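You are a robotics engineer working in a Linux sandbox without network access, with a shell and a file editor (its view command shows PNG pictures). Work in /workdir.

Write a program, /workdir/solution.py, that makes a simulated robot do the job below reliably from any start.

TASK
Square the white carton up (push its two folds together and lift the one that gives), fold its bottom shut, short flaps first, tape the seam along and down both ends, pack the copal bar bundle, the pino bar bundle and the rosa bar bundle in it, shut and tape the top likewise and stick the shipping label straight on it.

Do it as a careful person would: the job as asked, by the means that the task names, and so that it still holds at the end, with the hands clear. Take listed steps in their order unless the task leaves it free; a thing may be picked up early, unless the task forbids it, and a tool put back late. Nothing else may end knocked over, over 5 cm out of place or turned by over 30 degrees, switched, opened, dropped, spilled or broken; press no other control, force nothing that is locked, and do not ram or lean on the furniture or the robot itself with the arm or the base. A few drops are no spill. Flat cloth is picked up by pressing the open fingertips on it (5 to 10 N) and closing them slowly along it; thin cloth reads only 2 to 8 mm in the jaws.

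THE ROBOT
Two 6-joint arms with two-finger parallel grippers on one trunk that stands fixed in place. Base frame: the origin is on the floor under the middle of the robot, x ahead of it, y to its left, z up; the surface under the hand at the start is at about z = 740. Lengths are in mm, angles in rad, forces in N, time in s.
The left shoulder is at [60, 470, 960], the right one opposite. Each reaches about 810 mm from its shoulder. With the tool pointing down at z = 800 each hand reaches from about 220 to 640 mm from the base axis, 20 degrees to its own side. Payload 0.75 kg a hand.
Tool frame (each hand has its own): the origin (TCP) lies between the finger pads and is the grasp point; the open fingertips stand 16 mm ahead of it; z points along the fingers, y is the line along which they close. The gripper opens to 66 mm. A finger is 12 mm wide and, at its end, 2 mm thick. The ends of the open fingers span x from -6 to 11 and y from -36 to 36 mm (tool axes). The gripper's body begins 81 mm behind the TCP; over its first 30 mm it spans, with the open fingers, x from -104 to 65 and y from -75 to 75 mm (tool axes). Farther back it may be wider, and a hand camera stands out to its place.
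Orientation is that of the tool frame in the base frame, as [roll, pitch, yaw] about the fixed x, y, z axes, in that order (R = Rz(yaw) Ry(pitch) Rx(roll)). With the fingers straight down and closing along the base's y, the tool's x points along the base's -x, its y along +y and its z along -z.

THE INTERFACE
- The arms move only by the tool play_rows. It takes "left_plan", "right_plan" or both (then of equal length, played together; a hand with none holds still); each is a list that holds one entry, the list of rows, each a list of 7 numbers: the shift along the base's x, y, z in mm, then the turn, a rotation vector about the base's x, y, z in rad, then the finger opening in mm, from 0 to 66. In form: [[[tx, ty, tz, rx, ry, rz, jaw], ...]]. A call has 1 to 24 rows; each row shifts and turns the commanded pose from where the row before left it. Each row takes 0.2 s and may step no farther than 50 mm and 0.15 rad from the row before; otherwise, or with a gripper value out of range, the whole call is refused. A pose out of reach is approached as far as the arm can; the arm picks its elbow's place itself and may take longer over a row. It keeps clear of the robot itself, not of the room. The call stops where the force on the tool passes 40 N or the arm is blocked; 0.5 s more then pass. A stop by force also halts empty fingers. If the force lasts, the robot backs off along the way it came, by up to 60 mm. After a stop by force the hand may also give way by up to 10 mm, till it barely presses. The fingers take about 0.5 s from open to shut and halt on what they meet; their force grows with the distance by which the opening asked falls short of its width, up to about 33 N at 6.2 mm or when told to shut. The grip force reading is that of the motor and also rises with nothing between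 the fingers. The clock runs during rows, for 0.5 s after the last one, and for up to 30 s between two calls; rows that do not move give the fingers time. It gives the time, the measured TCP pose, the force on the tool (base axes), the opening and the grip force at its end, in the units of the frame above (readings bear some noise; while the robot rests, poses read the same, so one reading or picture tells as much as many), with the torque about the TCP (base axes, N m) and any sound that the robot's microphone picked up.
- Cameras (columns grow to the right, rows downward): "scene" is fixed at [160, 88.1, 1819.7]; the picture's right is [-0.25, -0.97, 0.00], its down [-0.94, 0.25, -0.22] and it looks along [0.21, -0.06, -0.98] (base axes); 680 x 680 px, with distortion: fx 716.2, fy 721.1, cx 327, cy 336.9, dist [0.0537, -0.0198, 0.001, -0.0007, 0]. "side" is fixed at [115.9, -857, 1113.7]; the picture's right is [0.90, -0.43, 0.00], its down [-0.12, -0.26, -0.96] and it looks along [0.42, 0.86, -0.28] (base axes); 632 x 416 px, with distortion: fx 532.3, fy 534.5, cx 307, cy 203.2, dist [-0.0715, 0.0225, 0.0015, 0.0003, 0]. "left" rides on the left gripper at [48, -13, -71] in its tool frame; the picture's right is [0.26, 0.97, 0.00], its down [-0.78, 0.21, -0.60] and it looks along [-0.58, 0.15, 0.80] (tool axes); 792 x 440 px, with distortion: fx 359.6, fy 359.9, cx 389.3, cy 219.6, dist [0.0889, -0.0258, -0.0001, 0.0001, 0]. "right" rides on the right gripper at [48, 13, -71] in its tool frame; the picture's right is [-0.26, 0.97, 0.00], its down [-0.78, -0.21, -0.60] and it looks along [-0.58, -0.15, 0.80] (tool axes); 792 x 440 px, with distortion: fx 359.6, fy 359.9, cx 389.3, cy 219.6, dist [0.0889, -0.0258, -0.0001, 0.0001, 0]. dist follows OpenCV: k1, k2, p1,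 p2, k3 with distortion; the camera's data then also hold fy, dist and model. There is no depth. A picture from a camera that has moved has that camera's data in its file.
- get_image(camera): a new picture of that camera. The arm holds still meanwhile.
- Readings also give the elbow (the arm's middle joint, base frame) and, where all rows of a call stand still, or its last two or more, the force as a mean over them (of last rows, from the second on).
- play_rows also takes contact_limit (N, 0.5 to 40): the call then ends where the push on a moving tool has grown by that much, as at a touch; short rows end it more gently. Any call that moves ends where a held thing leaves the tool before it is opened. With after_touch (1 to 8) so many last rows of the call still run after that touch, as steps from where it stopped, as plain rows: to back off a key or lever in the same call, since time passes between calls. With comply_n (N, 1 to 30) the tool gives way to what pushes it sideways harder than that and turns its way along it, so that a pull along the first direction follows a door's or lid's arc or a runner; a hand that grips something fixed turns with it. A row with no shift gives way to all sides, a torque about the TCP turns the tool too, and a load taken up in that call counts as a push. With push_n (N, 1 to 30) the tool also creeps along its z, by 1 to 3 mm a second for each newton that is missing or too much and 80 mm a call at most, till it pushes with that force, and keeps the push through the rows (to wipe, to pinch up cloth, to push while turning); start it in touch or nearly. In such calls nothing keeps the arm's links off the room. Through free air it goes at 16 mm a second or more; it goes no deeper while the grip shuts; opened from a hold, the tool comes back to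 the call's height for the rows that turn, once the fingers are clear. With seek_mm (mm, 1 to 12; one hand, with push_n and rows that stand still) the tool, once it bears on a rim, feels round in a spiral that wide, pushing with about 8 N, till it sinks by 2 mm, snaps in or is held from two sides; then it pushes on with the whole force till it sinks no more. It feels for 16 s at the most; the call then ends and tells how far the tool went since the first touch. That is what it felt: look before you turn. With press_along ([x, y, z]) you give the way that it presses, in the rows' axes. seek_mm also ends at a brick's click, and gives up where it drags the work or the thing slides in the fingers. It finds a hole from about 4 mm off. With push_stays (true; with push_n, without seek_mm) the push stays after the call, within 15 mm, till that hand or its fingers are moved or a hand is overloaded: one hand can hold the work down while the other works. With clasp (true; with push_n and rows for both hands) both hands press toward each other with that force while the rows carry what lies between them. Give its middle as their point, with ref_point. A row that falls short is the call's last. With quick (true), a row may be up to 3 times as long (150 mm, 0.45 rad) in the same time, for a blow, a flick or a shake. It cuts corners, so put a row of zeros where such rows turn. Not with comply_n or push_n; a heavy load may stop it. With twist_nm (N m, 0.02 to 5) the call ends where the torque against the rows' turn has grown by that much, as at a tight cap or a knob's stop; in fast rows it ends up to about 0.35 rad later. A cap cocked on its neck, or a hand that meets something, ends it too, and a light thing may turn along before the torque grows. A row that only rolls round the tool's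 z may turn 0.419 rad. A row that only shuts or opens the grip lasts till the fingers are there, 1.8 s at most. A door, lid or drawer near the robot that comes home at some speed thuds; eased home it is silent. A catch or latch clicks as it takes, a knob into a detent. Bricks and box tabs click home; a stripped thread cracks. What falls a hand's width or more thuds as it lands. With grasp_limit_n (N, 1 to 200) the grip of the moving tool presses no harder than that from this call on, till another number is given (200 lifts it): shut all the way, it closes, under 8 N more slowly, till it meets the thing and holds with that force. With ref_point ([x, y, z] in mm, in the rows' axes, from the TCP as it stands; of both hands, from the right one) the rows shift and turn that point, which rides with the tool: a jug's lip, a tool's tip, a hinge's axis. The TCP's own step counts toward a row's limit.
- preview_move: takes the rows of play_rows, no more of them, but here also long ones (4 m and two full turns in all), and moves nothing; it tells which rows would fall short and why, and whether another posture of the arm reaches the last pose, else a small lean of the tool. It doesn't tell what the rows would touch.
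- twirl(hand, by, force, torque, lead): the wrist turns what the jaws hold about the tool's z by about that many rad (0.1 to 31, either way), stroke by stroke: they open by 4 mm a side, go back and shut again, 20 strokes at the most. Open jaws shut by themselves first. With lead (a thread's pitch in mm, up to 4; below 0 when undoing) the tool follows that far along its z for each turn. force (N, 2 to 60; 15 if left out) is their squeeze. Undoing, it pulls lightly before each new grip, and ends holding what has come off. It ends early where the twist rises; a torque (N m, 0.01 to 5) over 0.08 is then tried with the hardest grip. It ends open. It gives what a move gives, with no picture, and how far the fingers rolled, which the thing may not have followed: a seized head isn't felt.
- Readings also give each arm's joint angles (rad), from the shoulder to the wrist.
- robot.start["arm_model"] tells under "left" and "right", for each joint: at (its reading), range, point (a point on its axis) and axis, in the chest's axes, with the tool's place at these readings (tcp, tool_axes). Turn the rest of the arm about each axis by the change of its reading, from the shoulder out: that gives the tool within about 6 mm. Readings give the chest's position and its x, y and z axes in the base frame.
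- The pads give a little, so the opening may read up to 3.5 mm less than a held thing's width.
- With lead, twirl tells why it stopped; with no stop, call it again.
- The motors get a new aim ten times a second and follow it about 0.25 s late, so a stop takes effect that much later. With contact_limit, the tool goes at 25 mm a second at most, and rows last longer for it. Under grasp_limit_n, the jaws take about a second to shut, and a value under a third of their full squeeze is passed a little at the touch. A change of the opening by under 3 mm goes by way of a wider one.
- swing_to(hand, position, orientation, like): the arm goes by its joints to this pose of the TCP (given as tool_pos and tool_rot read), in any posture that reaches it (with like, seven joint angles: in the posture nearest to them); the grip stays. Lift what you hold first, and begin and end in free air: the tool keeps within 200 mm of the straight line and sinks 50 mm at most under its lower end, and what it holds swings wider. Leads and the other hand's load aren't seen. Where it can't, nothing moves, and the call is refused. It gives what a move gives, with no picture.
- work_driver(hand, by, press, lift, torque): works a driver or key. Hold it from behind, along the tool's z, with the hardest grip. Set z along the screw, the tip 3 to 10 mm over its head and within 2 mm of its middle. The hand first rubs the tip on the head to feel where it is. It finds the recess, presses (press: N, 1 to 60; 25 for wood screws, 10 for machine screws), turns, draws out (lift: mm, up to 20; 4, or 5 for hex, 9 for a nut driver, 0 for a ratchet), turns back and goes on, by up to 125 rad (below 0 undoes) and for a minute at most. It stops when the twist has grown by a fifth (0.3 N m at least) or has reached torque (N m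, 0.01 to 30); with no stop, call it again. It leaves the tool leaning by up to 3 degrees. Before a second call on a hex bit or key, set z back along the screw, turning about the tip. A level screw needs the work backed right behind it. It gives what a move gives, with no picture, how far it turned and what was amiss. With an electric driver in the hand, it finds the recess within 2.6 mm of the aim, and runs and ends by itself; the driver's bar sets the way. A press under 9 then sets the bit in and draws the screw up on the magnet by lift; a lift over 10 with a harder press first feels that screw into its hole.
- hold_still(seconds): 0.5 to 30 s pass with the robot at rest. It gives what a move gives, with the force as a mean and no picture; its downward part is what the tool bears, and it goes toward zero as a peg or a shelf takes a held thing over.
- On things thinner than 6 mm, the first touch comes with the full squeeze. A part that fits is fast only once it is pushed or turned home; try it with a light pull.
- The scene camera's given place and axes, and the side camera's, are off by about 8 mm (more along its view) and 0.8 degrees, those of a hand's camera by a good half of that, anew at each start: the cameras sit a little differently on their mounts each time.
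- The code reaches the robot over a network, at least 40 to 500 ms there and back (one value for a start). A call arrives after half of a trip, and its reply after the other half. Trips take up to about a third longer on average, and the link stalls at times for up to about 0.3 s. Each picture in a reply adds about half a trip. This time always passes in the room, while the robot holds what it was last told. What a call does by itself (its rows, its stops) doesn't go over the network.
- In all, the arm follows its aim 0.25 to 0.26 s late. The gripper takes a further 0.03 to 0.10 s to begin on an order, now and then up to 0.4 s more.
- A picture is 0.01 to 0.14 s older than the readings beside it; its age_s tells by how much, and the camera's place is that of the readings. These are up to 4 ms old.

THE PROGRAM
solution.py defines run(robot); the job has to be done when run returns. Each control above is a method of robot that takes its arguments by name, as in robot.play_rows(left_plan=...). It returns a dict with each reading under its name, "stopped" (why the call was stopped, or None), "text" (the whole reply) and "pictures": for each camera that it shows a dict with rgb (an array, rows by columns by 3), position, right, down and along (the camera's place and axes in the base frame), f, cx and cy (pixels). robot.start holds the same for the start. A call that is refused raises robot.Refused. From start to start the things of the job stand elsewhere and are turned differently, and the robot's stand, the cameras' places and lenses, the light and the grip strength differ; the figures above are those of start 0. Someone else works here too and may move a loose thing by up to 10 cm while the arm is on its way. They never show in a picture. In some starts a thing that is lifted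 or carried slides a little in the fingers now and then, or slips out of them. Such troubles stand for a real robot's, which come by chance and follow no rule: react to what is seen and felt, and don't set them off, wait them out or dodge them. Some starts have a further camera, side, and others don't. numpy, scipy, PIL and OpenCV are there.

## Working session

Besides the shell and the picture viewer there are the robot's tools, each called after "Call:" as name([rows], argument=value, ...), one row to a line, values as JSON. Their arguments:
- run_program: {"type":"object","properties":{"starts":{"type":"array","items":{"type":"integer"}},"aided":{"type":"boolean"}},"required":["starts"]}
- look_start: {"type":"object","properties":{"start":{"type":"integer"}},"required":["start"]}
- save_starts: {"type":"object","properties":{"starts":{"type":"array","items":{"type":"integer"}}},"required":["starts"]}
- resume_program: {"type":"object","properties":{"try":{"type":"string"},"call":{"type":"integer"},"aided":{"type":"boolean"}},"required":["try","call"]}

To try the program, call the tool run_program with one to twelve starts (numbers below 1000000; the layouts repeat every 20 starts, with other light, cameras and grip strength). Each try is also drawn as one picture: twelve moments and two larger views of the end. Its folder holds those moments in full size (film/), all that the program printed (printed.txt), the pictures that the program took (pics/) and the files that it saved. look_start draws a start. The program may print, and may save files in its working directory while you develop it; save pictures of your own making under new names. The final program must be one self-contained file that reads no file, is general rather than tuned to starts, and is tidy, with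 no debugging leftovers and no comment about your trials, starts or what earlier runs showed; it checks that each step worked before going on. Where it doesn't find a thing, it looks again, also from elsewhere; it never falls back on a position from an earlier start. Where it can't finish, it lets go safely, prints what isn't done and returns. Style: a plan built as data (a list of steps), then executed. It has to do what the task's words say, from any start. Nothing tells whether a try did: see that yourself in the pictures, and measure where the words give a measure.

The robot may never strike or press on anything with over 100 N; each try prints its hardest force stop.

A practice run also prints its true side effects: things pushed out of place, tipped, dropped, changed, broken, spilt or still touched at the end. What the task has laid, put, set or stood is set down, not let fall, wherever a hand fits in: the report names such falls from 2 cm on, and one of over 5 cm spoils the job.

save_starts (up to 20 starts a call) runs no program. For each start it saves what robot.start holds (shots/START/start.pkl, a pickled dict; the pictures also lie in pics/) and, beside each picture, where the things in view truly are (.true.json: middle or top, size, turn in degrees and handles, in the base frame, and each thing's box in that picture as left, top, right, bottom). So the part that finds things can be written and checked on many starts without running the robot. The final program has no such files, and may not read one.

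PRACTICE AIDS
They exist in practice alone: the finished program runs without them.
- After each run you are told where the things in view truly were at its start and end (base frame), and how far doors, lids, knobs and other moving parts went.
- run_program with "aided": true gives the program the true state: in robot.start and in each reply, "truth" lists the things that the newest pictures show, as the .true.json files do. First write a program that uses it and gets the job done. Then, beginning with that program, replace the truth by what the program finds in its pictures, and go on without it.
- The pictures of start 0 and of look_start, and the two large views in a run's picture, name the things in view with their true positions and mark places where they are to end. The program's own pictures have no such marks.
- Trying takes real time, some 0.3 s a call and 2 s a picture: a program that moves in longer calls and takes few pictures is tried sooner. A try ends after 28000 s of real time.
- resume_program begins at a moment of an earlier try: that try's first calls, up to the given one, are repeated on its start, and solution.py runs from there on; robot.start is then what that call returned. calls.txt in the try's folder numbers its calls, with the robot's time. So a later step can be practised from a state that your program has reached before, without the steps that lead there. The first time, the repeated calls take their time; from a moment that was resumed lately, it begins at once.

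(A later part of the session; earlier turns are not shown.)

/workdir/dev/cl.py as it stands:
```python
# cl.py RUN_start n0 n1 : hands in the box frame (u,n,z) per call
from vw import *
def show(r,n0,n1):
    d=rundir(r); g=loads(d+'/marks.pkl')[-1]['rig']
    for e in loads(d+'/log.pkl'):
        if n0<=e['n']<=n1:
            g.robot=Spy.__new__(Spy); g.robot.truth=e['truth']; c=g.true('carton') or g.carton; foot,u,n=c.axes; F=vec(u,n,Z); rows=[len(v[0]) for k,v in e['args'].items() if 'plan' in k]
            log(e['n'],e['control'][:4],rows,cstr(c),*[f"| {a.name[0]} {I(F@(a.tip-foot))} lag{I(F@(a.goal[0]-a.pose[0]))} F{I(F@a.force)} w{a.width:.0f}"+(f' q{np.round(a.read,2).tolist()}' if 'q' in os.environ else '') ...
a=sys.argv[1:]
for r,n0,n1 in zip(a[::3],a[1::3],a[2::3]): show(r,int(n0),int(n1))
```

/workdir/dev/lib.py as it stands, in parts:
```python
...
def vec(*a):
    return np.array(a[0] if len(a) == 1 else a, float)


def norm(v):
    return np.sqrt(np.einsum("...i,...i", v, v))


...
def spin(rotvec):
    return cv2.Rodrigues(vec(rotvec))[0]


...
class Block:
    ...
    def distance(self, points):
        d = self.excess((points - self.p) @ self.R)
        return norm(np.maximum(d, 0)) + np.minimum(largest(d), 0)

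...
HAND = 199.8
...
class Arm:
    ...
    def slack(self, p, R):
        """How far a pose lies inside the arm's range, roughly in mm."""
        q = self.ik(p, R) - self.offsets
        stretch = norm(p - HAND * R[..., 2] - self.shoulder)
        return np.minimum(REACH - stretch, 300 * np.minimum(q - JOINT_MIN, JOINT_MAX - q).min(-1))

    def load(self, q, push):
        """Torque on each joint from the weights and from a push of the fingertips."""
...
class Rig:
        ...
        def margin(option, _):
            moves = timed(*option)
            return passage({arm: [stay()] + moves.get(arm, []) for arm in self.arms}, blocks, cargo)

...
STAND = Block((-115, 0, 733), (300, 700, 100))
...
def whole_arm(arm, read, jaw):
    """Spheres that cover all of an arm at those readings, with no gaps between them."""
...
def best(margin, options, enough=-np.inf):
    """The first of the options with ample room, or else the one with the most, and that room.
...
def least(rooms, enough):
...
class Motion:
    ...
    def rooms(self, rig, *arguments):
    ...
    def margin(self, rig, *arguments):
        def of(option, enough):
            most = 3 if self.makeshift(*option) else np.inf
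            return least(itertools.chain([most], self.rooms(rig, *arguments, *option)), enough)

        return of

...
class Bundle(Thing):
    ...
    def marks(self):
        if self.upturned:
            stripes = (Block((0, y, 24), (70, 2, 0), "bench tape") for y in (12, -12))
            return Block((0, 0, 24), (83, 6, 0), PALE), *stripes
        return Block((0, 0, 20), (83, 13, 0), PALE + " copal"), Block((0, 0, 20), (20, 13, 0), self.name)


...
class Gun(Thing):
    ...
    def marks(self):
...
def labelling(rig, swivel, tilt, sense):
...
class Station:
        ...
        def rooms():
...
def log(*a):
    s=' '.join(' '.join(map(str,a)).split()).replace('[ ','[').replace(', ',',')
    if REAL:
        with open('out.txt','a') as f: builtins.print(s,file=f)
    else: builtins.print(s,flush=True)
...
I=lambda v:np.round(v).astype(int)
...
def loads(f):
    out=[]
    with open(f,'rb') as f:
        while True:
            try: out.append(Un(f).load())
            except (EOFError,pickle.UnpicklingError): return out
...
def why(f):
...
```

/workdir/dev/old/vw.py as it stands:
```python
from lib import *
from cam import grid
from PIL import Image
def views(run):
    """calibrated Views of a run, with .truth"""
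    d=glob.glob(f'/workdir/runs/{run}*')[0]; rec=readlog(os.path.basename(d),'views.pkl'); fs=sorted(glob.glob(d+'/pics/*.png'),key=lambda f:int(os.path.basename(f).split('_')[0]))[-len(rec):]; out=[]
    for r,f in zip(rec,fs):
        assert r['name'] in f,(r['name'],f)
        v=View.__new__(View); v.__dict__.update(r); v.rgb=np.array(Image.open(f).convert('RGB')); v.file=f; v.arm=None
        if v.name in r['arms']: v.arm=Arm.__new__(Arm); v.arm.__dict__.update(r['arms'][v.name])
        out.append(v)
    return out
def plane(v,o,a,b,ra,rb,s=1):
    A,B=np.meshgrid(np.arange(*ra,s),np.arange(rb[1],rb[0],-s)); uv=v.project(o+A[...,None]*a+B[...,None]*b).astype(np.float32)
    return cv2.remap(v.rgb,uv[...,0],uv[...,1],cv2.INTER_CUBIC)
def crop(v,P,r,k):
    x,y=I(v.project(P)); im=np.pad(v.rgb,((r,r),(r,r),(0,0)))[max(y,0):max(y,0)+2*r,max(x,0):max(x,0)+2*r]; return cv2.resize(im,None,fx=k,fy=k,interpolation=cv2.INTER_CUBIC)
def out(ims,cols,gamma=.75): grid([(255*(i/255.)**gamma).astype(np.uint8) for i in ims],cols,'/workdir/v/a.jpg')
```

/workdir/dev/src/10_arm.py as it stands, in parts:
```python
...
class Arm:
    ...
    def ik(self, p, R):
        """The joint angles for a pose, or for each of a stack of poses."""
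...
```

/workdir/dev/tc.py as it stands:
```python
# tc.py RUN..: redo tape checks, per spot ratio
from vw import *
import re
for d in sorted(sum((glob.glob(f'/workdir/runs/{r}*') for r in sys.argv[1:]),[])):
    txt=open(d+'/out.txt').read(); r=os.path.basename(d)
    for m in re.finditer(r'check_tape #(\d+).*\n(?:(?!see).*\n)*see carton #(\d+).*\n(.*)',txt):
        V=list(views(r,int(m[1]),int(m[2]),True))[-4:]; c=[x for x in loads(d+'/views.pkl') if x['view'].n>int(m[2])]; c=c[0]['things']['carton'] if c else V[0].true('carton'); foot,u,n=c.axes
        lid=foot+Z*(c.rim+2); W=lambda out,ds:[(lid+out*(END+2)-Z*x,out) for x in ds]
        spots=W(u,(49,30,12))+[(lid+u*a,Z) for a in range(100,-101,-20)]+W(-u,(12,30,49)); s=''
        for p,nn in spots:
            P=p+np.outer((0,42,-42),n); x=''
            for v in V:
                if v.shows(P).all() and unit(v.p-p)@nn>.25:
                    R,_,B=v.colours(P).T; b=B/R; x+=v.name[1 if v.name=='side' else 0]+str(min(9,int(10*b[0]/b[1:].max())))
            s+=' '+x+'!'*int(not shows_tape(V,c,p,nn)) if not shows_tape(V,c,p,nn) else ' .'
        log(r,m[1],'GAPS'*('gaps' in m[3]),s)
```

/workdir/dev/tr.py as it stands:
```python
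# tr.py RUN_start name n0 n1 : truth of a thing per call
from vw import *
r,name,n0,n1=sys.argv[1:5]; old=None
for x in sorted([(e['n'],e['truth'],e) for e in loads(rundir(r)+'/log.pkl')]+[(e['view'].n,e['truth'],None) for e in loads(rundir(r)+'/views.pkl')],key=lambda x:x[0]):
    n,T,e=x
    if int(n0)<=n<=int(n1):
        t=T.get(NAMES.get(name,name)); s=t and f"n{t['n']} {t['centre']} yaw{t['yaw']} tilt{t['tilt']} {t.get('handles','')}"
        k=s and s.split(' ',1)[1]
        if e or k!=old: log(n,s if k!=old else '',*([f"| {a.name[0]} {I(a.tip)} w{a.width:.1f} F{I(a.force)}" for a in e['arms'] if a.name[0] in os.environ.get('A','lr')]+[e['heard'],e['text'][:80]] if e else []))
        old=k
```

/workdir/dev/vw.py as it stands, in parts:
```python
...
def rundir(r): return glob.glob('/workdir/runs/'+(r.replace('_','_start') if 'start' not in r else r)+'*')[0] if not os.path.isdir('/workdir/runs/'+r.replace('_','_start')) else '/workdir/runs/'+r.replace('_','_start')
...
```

```bash
cd /workdir/dev; ./f 083 170 | grep -v "^see carton\|^=33\|The carton is packed" | sed 's/^END.*low \[90 90 90 90\]/END/'
```

```text
* 083_start106
END copal[-3 -49 8]/0/0 pino[-4 47 8]/0/0 rosa[-6 -2 8]/0/0 label[-6 -33 100]/0/0
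* 083_start107
=9 bring #150 250s
!!  place the carton to shut its bottom: the carton does not stay where it is put.
=20 pack #367 809s [352 -65 -75] k90 z50 o87 f[-49 0 -48 6]
see copal #373 [540 232 1] s[8] moved[0 0 0] err[2 -1 -2 0]
!!  pack the copal bundle: the copal bundle is not in the hand.
=20 pack #384 838s
see copal #408 [441 6 -75] s[2,2,2,2,0] moved[-98 -225 -76] err[-131 -252 -5 -53] BAD
!!  pack the copal bundle: there is no room to move the hands.
=20 pack #417 895s
see copal #441 [719 -17 -11] s[0,4,1,1,1] moved[277 -23 65] err[147 -276 -4 12] BAD
!!  pack the copal bundle: there is no room to move a bundle.
=20 pack #450 949s [354 -64 -76] k90 z50 o87 f[-48 0 -48 6]
!!  pack the copal bundle: there is no room to move a bundle.
!! Not done: pack the copal bundle
END copal[-259 291 4]/54/90 pino[-333 68 0]/77/0 rosa[-260 51 0]/69/0 label[-124 213 75]/85/0
* 083_start108
=3 make_room #35 60s
see pino #43 [423 105 -3] s[8] moved[-1 0 0] err[-1 -1 -2 -1]
!!  lay the pino bundle aside: the pino bundle is not in the hand.
=15 check_tape #264 549s
!!  check the tape on the bottom: the tape has gaps.
END copal[-1 -47 8]/1/0 pino[-4 47 8]/0/0 rosa[-2 -1 8]/0/0 label[-4 -29 100]/-1/0
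* 083_start109
=4 make_room #74 131s
see copal #77 [372 -33 8] s[8] moved[1 0 0] err[0 0 -1 0]
!!  lay the copal bundle aside: there is no room to move the hands.
=4 make_room #86 150s
see copal #94 [372 -33 8] s[8] moved[0 0 0] err[0 1 -1 0]
!!  lay the copal bundle aside: the copal bundle is not in the hand.
END copal[-4 -49 8]/1/0 pino[0 47 8]/1/0 rosa[2 -3 8]/-0/0 label[0 -31 100]/1/0
* 083_start111
=2 make_room #35 58s [461 -192 -83]
see rosa #43 [356 72 3] s[8] moved[0 0 0] err[-1 2 -1 -1]
!!  lay the rosa bundle aside: the rosa bundle is not in the hand.
=10 fold_short_flaps #191 353s [336 -150 -42] k-90 z114 o91 f[-1 -1 -1 0]
END copal[-7 -49 8]/1/0 pino[0 48 8]/-0/0 rosa[0 -2 8]/-0/0 label[-1 -25 100]/1/0
* 083_start112
=2 make_room #35 60s [451 -235 -80]
see rosa #43 [335 163 -35] s[8] moved[0 3 1] err[1 4 -1 0]
!!  lay the rosa bundle aside: the rosa bundle is not in the hand.
=6 square_up #148 272s [372 -191 -74]
#166 play_rows | l [329 -94 744] F[-1 2 2] w0 | r [427 -425 748] F[0 -2 1] w0
!!  square the carton: a move was cut short (stopped in row 4 (left hand): the force on the tool passed its limit at 40 N (the readings are from after the stop); the comm
END copal[-6 -47 8]/0/0 pino[-7 48 8]/0/0 rosa[-8 1 8]/-1/0 label[-8 -25 100]/7/0
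* 083_start113
END copal[-4 -47 8]/2/0 pino[-2 48 8]/1/0 rosa[-5 1 8]/2/0 label[-4 -26 100]/1/0
* 083_start114
=2 make_room #35 54s [419 -192 -127]
see rosa #43 [385 182 -52] s[8] moved[-2 2 0] err[0 2 -1 0]
!!  lay the rosa bundle aside: the rosa bundle is not in the hand.
=28 take_gun #508 986s [338 -151 -46] k90 z50 o87 f[90 92 90 90]
#518 play_rows | l [309 -126 844] F[0 3 5] w54 | r [374 -539 876] F[1 1 1] w0
!!  take the tape gun for the top: a move was cut short (stopped in row 10 (right hand): the held thing left the tool; the commanded pose is now the measured one).
END copal[4 -48 8]/0/0 pino[-2 48 8]/0/0 rosa[1 -2 8]/1/0 label[-3 -33 100]/0/0
* 083_start115
=13 tape_seam #203 428s [350 -153 -45] k-90 z114 o87 f[90 92 90 90]
#222 play_rows | l [378 -101 911] F[1 0 3] w0 | r [173 51 895] F[1 -2 -4] w24
!!  tape the bottom: a move was cut short (stopped in row 5 (right hand): the arm was blocked; the commanded pose is now the measured one).
!!  take the hands clear: there is no room to move the hands.
END copal[-3 -47 8]/0/0 pino[3 48 8]/0/0 rosa[-3 2 8]/-1/0 label[-2 -28 100]/0/0
* 083_start116
END copal[-2 -49 8]/1/0 pino[0 47 8]/1/0 rosa[-2 -2 8]/-0/0 label[-1 -27 100]/1/0
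* 083_start119
END copal[-9 -47 8]/0/0 pino[-2 48 8]/0/0 rosa[-1 -1 8]/1/0 label[-5 -29 100]/2/0
* 083_start86
=12 take_gun #163 337s [341 -157 -46] k-90 z114 o88 f[90 92 90 90]
#174 play_rows | l [315 -137 909] F[0 0 6] w54 | r [375 -470 869] F[0 1 2] w0
!!  take the tape gun for the bottom: a move was cut short (stopped in row 9 (right hand): the held thing left the tool; the commanded pose is now the measured one).
=15 check_tape #242 531s
!!  check the tape on the bottom: the tape has gaps.
=13 tape_seam #281 619s [341 -153 -45] k-90 z114 o87 f[90 92 90 90]
heard #282 {'thud': 1}
#282 play_rows | l [312 -136 907] F[2 -1 2] w54 | r [408 -413 1062] F[2 0 1] w0
!!  tape the bottom: a move was cut short (stopped in row 17 (right hand): the held thing left the tool; the commanded pose is now the measured one).
=31 check_tape #605 1311s
!!  check the tape on the top: the tape has gaps.
END copal[0 -49 8]/1/0 pino[2 48 8]/-0/0 rosa[1 -4 8]/2/0 label[1 -33 100]/1/0
```

```bash
cd /workdir/dev; export OMP_NUM_THREADS=1; A=l python3 tr.py 083_107 copal 372 377 | cut -c1-150; grep -h BAD ../runs/083_start111/out.txt | cut -c1-170; grep -A14 -m1 "^=13" ../runs/083_start115/out.txt | grep -v heard | cut -c1-170; python3 tl.py 083 | grep "_115\|_108\|_86" | cut -c1-290; grep -A6 "^=33" ../runs/083_start112/out.txt | cut -c1-150;  ./vw.py 083_107 381 402 n=copal r=130 s=300 cols=5 c=sceneleft
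```

```text
372 n372 [543.0,235.0,753.0] yaw-89.0 tilt0
374 | l [562 233 851] w48.0 F[-5 2 0]
375 n375 [578.0,259.0,760.0] yaw-90.0 tilt68 | l [560 234 750] w0.0 F[-2 1 1]
376 n376 [578.0,261.0,757.0] yaw68.0 tilt90 | l [546 231 871] w12.0 F[0 0 -2]
377 | l [546 231 873] w12.0 F[0 0 -2]
see carton #202 [340 -156 -43] k-90 z115 o86 f[1 88 -1 88] s[7,7,7] moved[5 -5 -1] err[0 0 1 0 -1 1 -9 0 -8] BAD
=13 tape_seam #203 428s [350 -153 -45] k-90 z114 o87 f[90 92 90 90]
plan tape the seam 78 (0,-60,48) m10 r.reach[102]
grip gun #211 meant[44 0 -16]/51.0/0.0/t0 seen[44 1 -17]/49.8/0.3/t-0 true[47 1 -16]/50.7/-0.8/t0 s[5] w21.9 roller err[2 -3 4]
#222 play_rows | l [378 -101 911] F[1 0 3] w0 | r [173 51 895] F[1 -2 -4] w24
!! Could not tape the bottom: a move was cut short (stopped in row 5 (right hand): the arm was blocked; the commanded pose is now the measured one).
travel [None,4] m-5 r.footR[32,177] ['let_go','lay_gun_down']
!! Could not take the hands clear: there is no room to move the hands.
travel [None,3] m3 r.b[325 -173 901][22,170] ['let_go','lay_gun_down']
83_108 235 GAPS [44 0 -19]/48.4/-0.1/t-1 e[0 -5 3] 17r[-138 5 -59]-63 18r[-122 5 -49]-60~ 24r[-124 4 -4]-9~~ 2r[-124 0 -9]-8 7r[-123 -19 -20]4~ 24r[30 -45 16]52S 24r[37 -38 18]81 24r[15 -41 18]79 13r[-37 -68 18]44 9r[115 -27 37]3
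83_108 331 ok [43 0 -21]/47.6/-0.1/t-1 e[-1 -6 -1] 17r[-140 0 -55]-63 18r[-122 -5 -35]-63~ 24r[-96 0 11]-15~~ 2r[-96 -4 11]-15 7r[-46 -1 12]-13~ 24r[123 -7 4]47~~~ 24r[133 -10 -35]74~ 24r[122 -11 -56]72~ 13r[133 -11 -44]19 9r[195 3 52]1S
83_108 556 ok [44 0 -17]/51.1/-0.1/t0 e[-1 -5 1] 15r[-138 0 -55]-54 18r[-122 -2 -39]-63~~S 24r[-92 4 11]-17~~ 2r[-90 4 11]-17 7r[-42 4 11]-14~ 24r[123 0 0]47~~~ 24r[130 4 -30]65~ 23r[121 4 -56]63~~S 11r[130 4 -45]19~ 9r[194 0 55]1S
83_115 203 ok [44 1 -17]/49.8/0.3/t-0 e[2 -3 4] 17r[-140 6 -49]-64 18r[-122 2 -29]-64~~ 24r[-95 1 12]-16~~ 2r[-91 2 12]-16~ 7r[-46 3 12]-13~ 24r[125 -2 6]47~~~ 24r[134 -2 -33]74~ 24r[120 -1 -58]72~ 13r[121 -11 -123]63 13r[157 -31 -27]62 7r[167 -40 4]63 24r[-9 -83 47]22S 24r[-206 -27 62]-4 
83_115 268 ok [41 0 -17]/49.5/0.4/t-0 e[2 -1 3] 17r[-141 6 -51]-64 18r[-122 2 -32]-63~~ 24r[-94 0 12]-16~ 2r[-91 3 11]-16 7r[-42 4 12]-14~ 24r[124 0 4]47~~~ 24r[134 0 -37]72~ 24r[120 1 -62]71~ 13r[135 2 -45]18 9r[190 2 53]2S
83_115 508 ok [42 0 -18]/49.2/0.2/t-0 e[2 -3 4] 15r[-139 4 -46]-54 18r[-122 0 -36]-61~~~S 24r[-91 0 11]-16~ 2r[-90 -1 10]-16 7r[-41 3 12]-14~ 24r[124 1 2]47~~~ 24r[132 1 -39]68~ 23r[121 2 -56]66~~S 12r[132 5 -45]18~ 9r[195 -1 55]1S
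083_86 213 GAPS [41 -1 -17]/51.3/-0.7/t-1 e[2 1 2] 17r[-140 2 -48]-64 18r[-123 0 -34]-61~~ 24r[-91 6 12]-17~S 2r[-88 8 12]-17 7r[-41 3 12]-15~ 24r[123 -3 5]46~~~ 24r[135 -4 -38]71 24r[119 -4 -60]70~ 13r[134 0 -44]18 9r[190 8 54]2S
083_86 335 ok [40 -1 -18]/54.0/-0.7/t-0 e[2 0 1] 17r[-135 0 -52]-64 18r[-123 -1 -38]-61~~ 24r[-87 1 12]-18~~ 2r[-84 4 12]-19 7r[-35 7 11]-16~ 24r[124 -3 2]46~~~ 24r[134 -3 -41]66~ 23r[119 -2 -58]66 12r[133 1 -44]18 9r[195 3 55]0S
083_86 576 GAPS [39 -2 -19]/54.0/-0.8/t1 e[3 1 3] 15r[-139 -2 -47]-54 18r[-122 -4 -37]-61~~~S 24r[-87 -2 12]-17~S 2r[-87 -4 11]-17 7r[-40 0 11]-15~ 24r[125 0 3]46~~~ 24r[132 5 -40]63 23r[120 6 -57]62~~S 11r[133 10 -45]18~ 9r[191 6 57]2S
083_86 644 ok [39 -1 -18]/55.8/-0.5/t-0 e[0 -2 4] 15r[-138 1 -48]-54 18r[-123 2 -36]-62~~~S 24r[-91 3 11]-17~~ 2r[-88 -4 11]-17 7r[-41 0 11]-14~~ 24r[121 -2 4]46~~~ 24r[134 0 -38]62 23r[122 1 -55]62~~S 11r[130 3 -44]19~ 9r[190 2 55]2S
=33 stick_label #562 1166s
plan stick the label on (-45,65,1) m2 l.t[283 -66 791][14,7]
see feeder #568 [559 -26 11] s[8] moved[0 1 1] err[1 -1 0 0]
see carton #586 [355 -148 -49] k89 z51 o87 f[92 90 91 90] s[8] moved[1 -2 0] err[1 1 1 0 0 1 -1 1 0]
!! The carton is packed,taped and labelled.
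END [354 -149 -49] k90 z50 o87 f[90 92 90 90] low [90 90 90 90] copal[-6 -47 8]/0/0 pino[-7 48 8]/0/0 rosa[-8 1 8]/-1/0 label[-8 -25 100]/7/0
END #589 1254s real 2176 cpu 131
```

View /workdir/v/a.jpg

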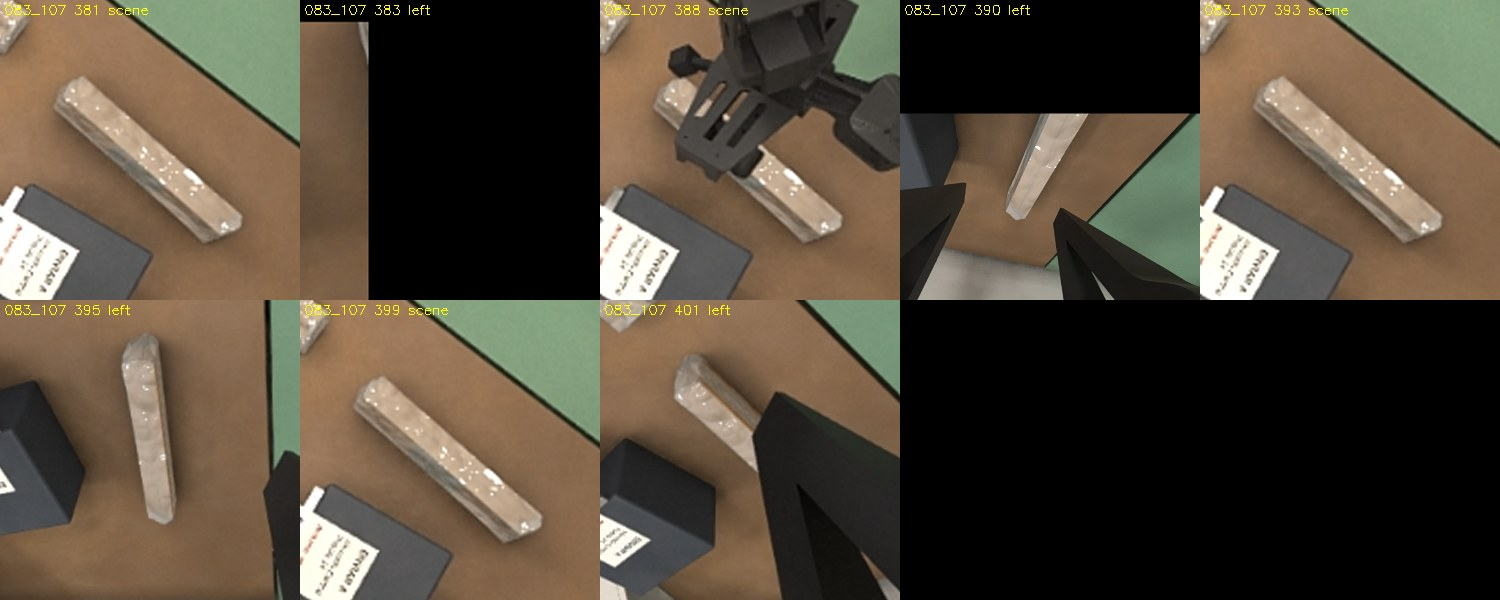

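```bash
cd /workdir/dev; export OMP_NUM_THREADS=1; q=1 A=r python3 cl.py 083_115 217 222 083_115 284 286 | cut -c1-200 | sed 's/k-90 z114//'; python3 cl.py 083_108 244 251 | cut -c1-220; cat src/10_arm.py | sed -n 1,97p | grep -v '^$' | sed -n '1,16p;50,90p'; cat > t.py <<'E'
from vw import *
for e in loads(rundir('083_115')+'/log.pkl'):
    if 218<=e['n']<=221: a=e['arms'][1]; log(e['n'],'aim',np.round(a.ik(*a.aim),2).tolist(),'goal',np.round(a.ik(*a.goal)-a.offsets,2).tolist())
E
python3 t.py
```

```text
217 play [2] [350 -152 -45]  o87 f[90 92 90 90] | r [123 17 352] lag[2 -1 1] F[3 4 4] w22 q[0.36,-0.07,1.68,0.55,0.98,-0.46]
218 play [11] [350 -152 -45]  o87 f[90 92 90 90] | r [123 17 351] lag[2 -1 1] F[1 3 2] w22 q[0.36,-0.08,1.68,0.55,0.98,-0.46]
219 play [24] [350 -152 -45]  o87 f[90 92 90 90] | r [-238 18 325] lag[-60 3 -132] F[5 -3 -6] w22 q[1.65,0.48,1.16,-0.96,1.57,0.63] rip,rip,rip
220 play [24] [350 -152 -45]  o87 f[90 92 90 90] | r [-304 21 216] lag[10 0 -17] F[-8 5 -6] w23 q[1.77,1.03,0.78,-1.28,1.81,0.44] rip
221 play [24] [350 -152 -45]  o87 f[90 92 90 90] | r [-287 24 199] lag[-7 -4 1] F[-1 -1 -3] w23 q[1.74,1.01,0.88,-1.27,1.79,0.52] rip
222 play [13] [353 -155 -44]  o87 f[90 92 90 90] | r [-272 22 155] lag[0 0 0] F[2 -1 -4] w24 q[1.72,0.94,1.07,-1.12,1.66,0.68]
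284 play [24] [353 -152 -44]  o87 f[90 92 90 90] | r [-238 20 325] lag[-61 2 -131] F[3 -3 -6] w22 q[1.65,0.45,1.21,-0.96,1.52,0.63] rip,rip,rip
285 play [24] [353 -152 -44]  o87 f[90 92 90 90] | r [-305 23 219] lag[9 -1 -19] F[-3 2 -3] w23 q[1.77,0.98,0.87,-1.28,1.78,0.49] rip
286 play [24] [354 -152 -44]  o87 f[90 92 90 90] | r [-289 24 197] lag[-7 -2 3] F[-4 0 -3] w23 q[1.76,0.97,0.97,-1.26,1.75,0.58] rip
244 play [17] [348 -143 -44] k-89 z115 o89 f[90 92 90 90] | l [-34 -3 169] lag[-2 -5 -1] F[4 -1 13] w54 | r [325 22 165] lag[-2 -2 1] F[-4 -2 -3] w22
245 play [18] [348 -143 -44] k-89 z115 o89 f[90 92 90 90] | l [-34 -3 169] lag[0 -4 -1] F[-2 0 14] w54 | r [307 22 186] lag[1 -3 1] F[1 -2 -4] w23 rip
246 play [24] [347 -142 -43] k-90 z114 o89 f[90 92 90 90] | l [-33 -3 168] lag[0 -4 -1] F[-1 2 14] w54 | r [186 17 348] lag[-8 3 1] F[4 2 -3] w23 rip,rip
247 play [2] [347 -142 -43] k-90 z114 o89 f[90 92 90 90] | l [-34 -3 168] lag[0 -4 -1] F[0 2 14] w54 | r [183 17 344] lag[-5 2 5] F[5 1 -2] w23
248 play [7] [346 -142 -43] k-89 z114 o89 f[90 92 90 90] | l [-34 -3 169] lag[1 -3 -1] F[-3 1 14] w54 | r [136 20 341] lag[-10 1 11] F[9 4 -3] w26 rip
249 play [2] [303 -89 -43] k-90 z114 o89 f[90 92 90 90] | l [35 -14 196] lag[0 -2 -4] F[0 1 -2] w54 | r [191 10 341] lag[2 -1 12] F[2 4 -3] w22
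250 play [11] [303 -89 -42] k-90 z114 o89 f[90 92 90 90] | l [53 49 170] lag[-1 -1 -1] F[2 0 17] w0 | r [191 9 341] lag[2 -1 12] F[3 4 -3] w22
251 play [24] [303 -87 -42] k-90 z114 o88 f[90 92 90 90] | l [55 48 169] lag[-2 -2 -1] F[1 0 20] w0 | r [-167 17 325] lag[-60 1 -131] F[3 -3 -4] w22 snap
# ---------------------------------------------------------------- arms
UPPER_ARM = vec(59.55, 0, 300)
FOREARM = 300.0
HAND = 199.8
TIP = 16.0
REACH = 598.0
JOINT_MIN = vec(-3.0, -1.7, 0.06, -3.0, 0.12, -3.02)
JOINT_MAX = vec(3.0, 1.19, 3.05, 3.0, 2.16, 3.02)
FRICTION = vec(3, 5, 5, 6, 4.5, 7) / 1000             # rad by which a joint stops short
LOAD_FRICTION = vec(0, 2.3, 1.2, 0, 0, 0) / 1000      # and more, per N m that it carries
COMPLIANCE = vec(5, 3.9, 1.7, 11, 4.5, 15) / 1000     # rad by which a joint yields per N m
class Arm:
    """Kinematics of one arm, with the joint offsets found by calibration."""
    def __init__(self, name, side):
        self.name = name
        self.side = side
                   np.arccos(np.clip(M[2, 2], -1, 1)), s * np.arctan2(M[1, 2], -M[0, 2])).T
    def slack(self, p, R):
        """How far a pose lies inside the arm's range, roughly in mm."""
        q = self.ik(p, R) - self.offsets
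        stretch = norm(p - HAND * R[..., 2] - self.shoulder)
        return np.minimum(REACH - stretch, 300 * np.minimum(q - JOINT_MIN, JOINT_MAX - q).min(-1))
    def load(self, q, push):
        """Torque on each joint from the weights and from a push of the fingertips."""
        points, axes, (p, R) = self.chain(q)
        shoulder, elbow, wrist = points[1:4]
        forces = ((2, -7.8 * Z, 0.3 * shoulder + 0.7 * elbow), (3, -7.4 * Z, 0.35 * elbow + 0.65 * wrist),
                  (6, -7.3 * Z, wrist + R @ vec(-10, 0, 95)), (6, -push, p + TIP * R[:, 2]),
                  (6, -self.carried[0] * Z, p + R @ self.carried[1]))
        return sum((np.cross(at - points, force) * axes).sum(1) * (np.arange(6) < joints)
                   for joints, force, at in forces) / 1000
    @property
    def pose(self):
        return self.fk(self.read + self.offsets)
    @property
    def tip(self):
        p, R = self.pose
        return p + TIP * R[:, 2]
    def toward(self, point):
        """The level direction from the shoulder to a point."""
        return heading(yaw_of(point - self.shoulder))
    def aim_for(self, p, R, push):
        """Take on a new goal; give the aim that makes up for the joints' friction and give."""
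        q = self.ik(p, R)
        self.lead = np.clip(self.lead + (q - self.ik(*self.goal)) / 0.0015, -1, 1)
        self.goal, self.push = (p, R), push
        load = self.load(q, push)
        friction = FRICTION + LOAD_FRICTION * np.abs(load)
        return self.fk(q - self.offsets + friction * self.lead - COMPLIANCE * load)
218 aim [0.36,-0.11,1.69,0.55,0.97,-0.48] goal [0.35,-0.08,1.68,0.55,0.97,-0.48]
219 aim [1.73,1.0,0.89,-1.28,1.79,0.51] goal [1.76,1.01,0.88,-1.27,1.78,0.51]
220 aim [1.73,1.0,0.89,-1.28,1.79,0.51] goal [1.76,1.01,0.88,-1.27,1.78,0.51]
221 aim [1.73,1.0,0.89,-1.28,1.79,0.51] goal [1.76,1.01,0.88,-1.27,1.78,0.51]
```

```bash
cd /workdir/dev; export OMP_NUM_THREADS=1; cat > t.py <<'E'
from vw import *
L={e['n']:e for e in loads(rundir('083_115')+'/log.pkl')}
for n in 222,287:
    e=L[n]; l,a=L[n-1]['arms']; log(n,'dt',round(e['time']-L[n-1]['time'],1)); p,R=a.aim; lb=whole_arm(l,l.read,0)
    for row in e['args']['right_plan'][0][:9]:
        p=p+row[:3]; R=spin(vec(row[3:6]))@R; q=a.ik(p,R); b=whole_arm(a,q,22)
        d=norm(b[:,None,:3]-lb[None,:,:3])-b[:,None,3]-lb[None,:,3]
        log(I(row[:3]),np.round(q,2).tolist(),'slack',round(float(a.slack(p,R))),'arms',round(d.min()),'stand',round((STAND.distance(b[:-27,:3])-b[:-27,3]).min()),'wrist',I(p-HAND*R[:,2]))
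log(L[222]['text'][330:1200])
E
python3 t.py
```

```text
222 dt 1.7
[4 -6 45] [1.73,0.86,0.95,-1.23,1.75,0.56] slack 35 arms 145 stand 110 wrist [-26 81 1038]
[5 -7 14] [1.71,0.78,1.02,-1.18,1.71,0.61] slack 43 arms 142 stand 131 wrist [-18 70 1063]
[5 -8 13] [1.7,0.7,1.09,-1.14,1.66,0.65] slack 51 arms 140 stand 151 wrist [-9 57 1087]
[6 -8 12] [1.68,0.62,1.15,-1.1,1.61,0.68] slack 60 arms 138 stand 171 wrist [1 43 1109]
[7 -9 11] [1.66,0.54,1.22,-1.05,1.56,0.72] slack 69 arms 137 stand 188 wrist [13 28 1130]
[7 -9 10] [1.64,0.47,1.28,-1.01,1.5,0.74] slack 79 arms 132 stand 198 wrist [26 12 1149]
[8 -10 9] [1.61,0.39,1.34,-0.97,1.44,0.77] slack 89 arms 127 stand 207 wrist [40 -5 1166]
[9 -10 8] [1.58,0.32,1.4,-0.92,1.38,0.78] slack 99 arms 122 stand 215 wrist [55 -23 1181]
[8 -9 6] [1.55,0.26,1.45,-0.89,1.32,0.79] slack 108 arms 119 stand 222 wrist [69 -39 1193]
287 dt 3.4
[4 -6 44] [1.73,0.83,1.02,-1.23,1.72,0.59] slack 42 arms 153 stand 110 wrist [-29 73 1037]
[5 -7 14] [1.72,0.75,1.08,-1.19,1.68,0.63] slack 50 arms 149 stand 131 wrist [-21 62 1063]
[6 -7 13] [1.71,0.67,1.14,-1.15,1.64,0.66] slack 58 arms 147 stand 151 wrist [-12 50 1087]
[6 -8 12] [1.69,0.59,1.2,-1.1,1.59,0.69] slack 67 arms 144 stand 171 wrist [-1 36 1109]
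[7 -9 11] [1.67,0.52,1.26,-1.06,1.53,0.72] slack 76 arms 139 stand 189 wrist [11 21 1130]
[8 -9 10] [1.65,0.44,1.32,-1.02,1.48,0.75] slack 85 arms 133 stand 199 wrist [24 5 1149]
[8 -10 9] [1.62,0.37,1.38,-0.98,1.42,0.77] slack 95 arms 128 stand 208 wrist [39 -12 1166]
[9 -10 8] [1.58,0.3,1.44,-0.93,1.35,0.78] slack 105 arms 124 stand 216 wrist [54 -30 1181]
[8 -9 6] [1.55,0.24,1.48,-0.89,1.3,0.79] slack 113 arms 121 stand 223 wrist [68 -45 1193]
6,890.2] right_tool_rot: [-1.939,0.161,-1.77] right_wrist_force: [0.8,-2.4,-3.9] right_ft_torque: [0.29,0.18,0.03] right_gripper_width: 23.6 right_grip_force: 20.6 right_joint angles: [1.723,0.942,0.0,1.065,-1.119,1.663,0.682] right_elbow: [17.8,-195.1,1088.0] right joints allow a turn about the tool's z of: [2.269,-1.396] chest position: [-0.3,0.1,960.0] chest axes: [[1.0,0.0,0.0],[0.0,1.0,0.0],[0.0,0.0,1.0]] stops so far: 1 stopped in row 5 (right hand): the arm was blocked; the commanded pose is now the measured one
```

```bash
cd /workdir/dev; export OMP_NUM_THREADS=1; cat > t.py <<'E'
from vw import *
out=[]
for d in sorted(glob.glob('/workdir/runs/07[4-9]_*')+glob.glob('/workdir/runs/08*')):
    if not os.path.exists(d+'/log.pkl'): continue
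    L=loads(d+'/log.pkl'); best_=None
    for e,f in zip(L,L[1:]):
        for k in 0,1:
            a=e['arms'][k]; t=a.load(a.read,0*Z)[1]
            if t>9.5 and f['arms'][k].read[1]<a.read[1]-.04: out.append((round(t,2),os.path.basename(d).replace('start',''),f['n'],a.name[0],round(a.read[1],2),round(f['arms'][k].read[1]-(f['arms'][k].ik(*f['arms'][k].goal)-a.offsets)[1],3),'BLOCKED' if 'blocked' in f['text'] else ''))
out.sort(reverse=True); log(len(out))
for o in out[:14]: log(*o)
E
python3 t.py; grep -l "arm was blocked" ../runs/0[5-8]*/out.txt
```

```text
298
10.97 083_108 341 r 1.08 0.006
10.94 083_108 575 r 1.12 -0.012
10.91 077_82 186 r 1.02 0.106
10.89 076_82 185 r 1.02 0.106
10.89 074_77 168 r 1.02 0.114
10.87 078_97 188 r 1.03 0.117
10.86 083_112 544 r 1.06 0.004
10.85 078_97 488 r 1.08 0.002
10.84 078_105 473 r 1.07 0.003
10.82 077_94 569 r 1.07 -0.012
10.82 076_80 497 r 1.02 -0.003
10.81 076_56 481 r 1.07 -0.049
10.8 083_109 270 r 1.01 -0.001
10.8 078_102 186 r 1.0 0.115
../runs/050_start4/out.txt
../runs/060_start40/out.txt
../runs/064_start40/out.txt
../runs/083_start115/out.txt
```

```bash
cd /workdir/dev; export OMP_NUM_THREADS=1; cat > t.py <<'E'
from vw import *
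import re
for d in sorted(glob.glob('/workdir/runs/083*')):
    L={e['n']:e for e in loads(d+'/log.pkl')}
    for n in map(int,re.findall(r'grip gun #(\d+)',open(d+'/out.txt').read())):
        w0=L[max(k for k in L if k<n)]['arms'][1].width
        log(d[-3:],n,w0,*[f"{L[k]['arms'][1].width-w0:.1f}" for k in range(n+1,n+6) if k in L])
E
python3 t.py | paste - - -; python3 tc.py 083_start86 | cut -c1-200; sed -n 1,12p lb.py | cut -c1-200
```

```text
106 211 21.7 0.0 0.0 0.0 0.0 0.0	106 430 21.7 0.0 0.1 0.0 0.0 0.0	107 265 21.8 0.0 0.0 0.0 0.0 0.0
108 243 21.8 0.1 1.3 0.8 0.8 4.6	108 339 21.8 0.0 0.5 0.0 0.0 0.0	108 564 21.8 0.0 0.6 0.0 0.1 0.1
109 259 21.6 0.0 0.3 0.3 0.0 0.0	109 480 21.6 0.0 0.3 0.0 0.0 0.0	111 234 21.6 0.0 0.0 0.0 0.0 0.0
111 460 21.6 0.0 0.3 0.0 0.0 0.0	112 281 21.6 0.0 0.3 0.0 0.0 0.0	112 533 21.6 0.0 0.9 0.0 0.0 0.0
113 224 21.6 0.0 0.0 0.0 0.0 0.0	113 463 21.6 0.0 0.2 0.0 0.0 0.0	114 270 21.8 0.0 0.2 0.0 -0.2 -0.2
114 566 21.8 0.0 0.0 0.0 0.0 0.2	115 211 21.9 0.0 0.5 0.0 0.0 0.0	115 276 21.9 0.0 0.5 0.0 0.0 0.0
115 516 21.9 0.0 1.1 0.0 0.0 0.0	116 222 21.8 0.0 0.0 0.0 0.0 0.0	116 457 21.8 0.0 0.0 0.0 0.0 -0.4
119 214 21.6 0.0 0.0 0.0 0.0 0.0	119 453 21.6 0.0 0.2 0.0 0.0 0.0	t86 221 21.7 0.0 1.5 0.0 0.3 0.3
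t86 343 21.7 0.0 1.5 0.3 0.3 0.7	t86 584 21.7 0.0 1.5 0.3 0.3 0.3	t86 652 21.7 0.0 1.1 0.3 0.3 0.3
083_start86 242 GAPS . . r9! s9l8r9! . . . . . . . . . . . . .
083_start86 365 . . . . . . . . . . . . . . . . .
083_start86 605 GAPS . . r9! s9i9l9r9! . . . . . . . . . . . . .
083_start86 673 . . . . . . . . . . . . . . . . .
# lb.py RUN..: label truth through the label step
from vw import *
import re
for d in sorted(sum((glob.glob(f'/workdir/runs/{r}*') for r in sys.argv[1:]),[])):
    txt=open(d+'/out.txt').read(); m=re.search(r'stick_label #(\d+)',txt)
    if not m: continue
    g=loads(d+'/marks.pkl')[-1]['rig']; s=''; last=None
    for e in loads(d+'/log.pkl'):
        if e['n']>int(m[1]) and e['control']=='play_rows':
            g.left,g.right=g.arms=e['arms']; g.robot=Spy.__new__(Spy); g.robot.truth=e['truth']; t=g.true('label'); L=g.left; c=g.true('carton')
            if last is not None and (norm(t.p-last.p)>1.5 or t.yaw!=last.yaw or t.tilt!=last.tilt): s+=f" | {e['n']} {I((t.p-L.tip)@L.pose[1])} h{wrap(t.yaw-yaw_of(L.pose[1][:,2])):.0f} c{wrap(t.yaw-c
            last=t
```

```bash
cd /workdir/dev; export OMP_NUM_THREADS=1; for d in ../runs/07[2-9]* ../runs/08*; do l=$(grep -o "label\[[^]]* 100\]/[-0-9]*" $d/out.txt | sed 's/.*\///'); p=$(grep -o "label on ([^)]*)" $d/out.txt | tail -1 | cut -c10-); [ -n "$l" ] && { [ ${l#-} -gt 2 ] || [ -n "$p" ]; } && echo -n "$(basename $d | sed s/start//):$l$p "; done; echo; python3 lb.py 083_start112 083_start113 083_start111| cut -c1-420
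```

```text
076_72:3 083_112:7(-45,65,1) 
83_111 | 497 [0 -3 33] h0 c39 t36 w0.0 | 498 [1 -3 33] h1 c39 t36 w0.0 | 499 [3 -2 31] h1 c0 t39 w0.0 | 501 [1 16 27] h1 c0 t1 w0.0 | 502 [2 18 27] h1 c1 t0 w0.0 | 503 [-70 -23 202] h2 c1 t0 w8.1 | 505 [-71 -21 203] h1 c0 t0 w8.1
83_112 | 570 [21 -5 23] h42 c57 t29 w0.3 | 571 [21 -3 24] h42 c57 t28 w0.3 | 572 [24 0 24] h137 c138 t122 w0.3 | 573 [24 -5 25] h34 c-6 t41 w0.3 | 574 [25 -6 25] h42 c1 t32 w0.3 | 575 [24 -4 24] h42 c2 t27 w0.3 | 576 [22 -5 22] h42 c2 t57 w0.3 | 577 [21 -40 214] h48 c8 t2 w8.4 | 578 [22 -38 216] h48 c8 t0 w8.4 | 579 [22 -38 217] h47 c7 t0 w8.4
83_113 | 502 [-17 3 24] h27 c47 t29 w0.0 | 503 [-17 2 24] h26 c46 t28 w0.0 | 504 [-15 -3 23] h148 c142 t123 w0.0 | 505 [-16 4 22] h14 c-15 t47 w0.0 | 506 [-16 5 21] h27 c0 t32 w0.0 | 507 [-15 -13 19] h27 c0 t12 w0.0 | 508 [-14 -12 20] h27 c0 t9 w0.3 | 509 [10 35 212] h27 c1 t0 w8.4 | 510 [11 37 214] h27 c1 t0 w8.4 | 511 [12 36 215] h26 c1 t0 w8.4
```

```bash
cd /workdir/dev; export OMP_NUM_THREADS=1; cat > t.py <<'E'
from vw import *
import re
for d in sorted(glob.glob('/workdir/runs/07[4-9]*')+glob.glob('/workdir/runs/083*')):
    ms=[m for m in loads(d+'/marks.pkl') if m['i']==33]
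    if not ms: continue
    g=ms[0]['rig']; o,m=best(labelling.margin(g),labelling.options); r=re.search(r'label\[[^]]*\]/(-?\d+)',open(d+'/out.txt').read())
    if o[0]<=-30:
        log(d[-12:],o,round(m),'angle',r[1])
        if o[0]==-45:
            for sw in -15,-30,-38,-45: log('   ',sw,*[why(lambda:least(labelling.rooms(g,sw,t,s),-np.inf)) for t in(65,58) for s in(1,-1)])
E
python3 t.py | cut -c1-170; python3 lb.py 076_start72 077_start92 | cut -c1-400; python3 cl.py 083_112 573 577 | cut -c1-200
```

```text
/076_start72 (-30,65,1) 6 angle 3
/077_start92 (-30,65,-1) 13 angle 2
083_start112 (-45,65,1) 2 angle 7
-15 m-16 l.t[415 -89 810][2,7] m-16 l.t[415 -89 810][2,10] m-12 l.t[402 -100 790][1,7] m-261 l.jump[12,5]
-30 m-0 l.t[415 -89 810][1,11] m-11 l.t[415 -89 810][1,17] m-264 l.jump[12,5] m-265 l.jump[7,5]
-38 m7 l.t[306 -89 835][1,20] m-2 l.t[415 -89 810][1,17] m-273 l.jump[12,5] m-260 l.jump[7,5]
-45 m2 l.t[283 -66 791][14,7] m2 l.t[283 -66 791][14,10] m-277 l.jump[11,5] m-250 l.jump[7,5]
083_start113 (-30,65,-1) 11 angle 1
076_72 | 510 [14 -3 25] h29 c58 t29 w0.4 | 511 [14 -3 24] h28 c57 t28 w0.4 | 512 [17 0 27] h158 c141 t123 w0.4 | 513 [17 -4 28] h21 c-9 t39 w0.4 | 514 [16 -5 28] h29 c2 t32 w0.4 | 515 [16 14 26] h29 c2 t13 w0.4 | 516 [15 14 26] h29 c2 t10 w0.4 | 517 [-9 -37 218] h28 c2 t0 w8.6
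077_92 | 543 [-12 4 25] h28 c65 t29 w0.2 | 544 [-12 3 25] h28 c65 t28 w0.2 | 545 [-14 -2 26] h150 c158 t122 w0.2 | 546 [-13 5 26] h18 c-8 t42 w0.2 | 547 [-14 6 25] h28 c2 t31 w0.2 | 548 [-13 -12 23] h28 c2 t13 w0.2 | 549 [-13 -11 23] h28 c2 t11 w0.2 | 550 [-5 40 218] h28 c2 t1 w8.2 | 551 [-5 40 220] h28 c2 t0 w8.2
573 play [24,24] [353 -147 -49] k90 z50 o87 f[90 92 90 90] | l [-36 -28 199] lag[15 -10 0] F[1 0 1] w0 | r [107 -26 168] lag[3 -3 2] F[0 -3 1] w30
574 play [4,4] [353 -147 -49] k90 z50 o87 f[90 92 90 90] | l [-25 -37 197] lag[5 -1 3] F[-3 1 2] w0 | r [107 -25 168] lag[3 -3 2] F[-2 -2 1] w30
575 play [15,15] [354 -149 -49] k90 z50 o87 f[90 92 90 90] | l [-30 -32 136] lag[-2 3 -28] F[-7 1 20] w0 | r [105 -24 168] lag[3 -4 2] F[1 -2 0] w30
576 play [12] [355 -149 -49] k90 z50 o87 f[90 92 90 90] | l [-29 -30 136] lag[-3 1 -29] F[0 -1 20] w0 | r [17 -26 105] lag[6 -2 -6] F[0 -5 18] w29
577 play [18] [354 -149 -49] k90 z50 o87 f[90 92 90 90] | l [-157 75 226] lag[4 1 -2] F[4 0 -1] w8 | r [18 -27 101] lag[5 -1 -2] F[1 -2 16] w30
```

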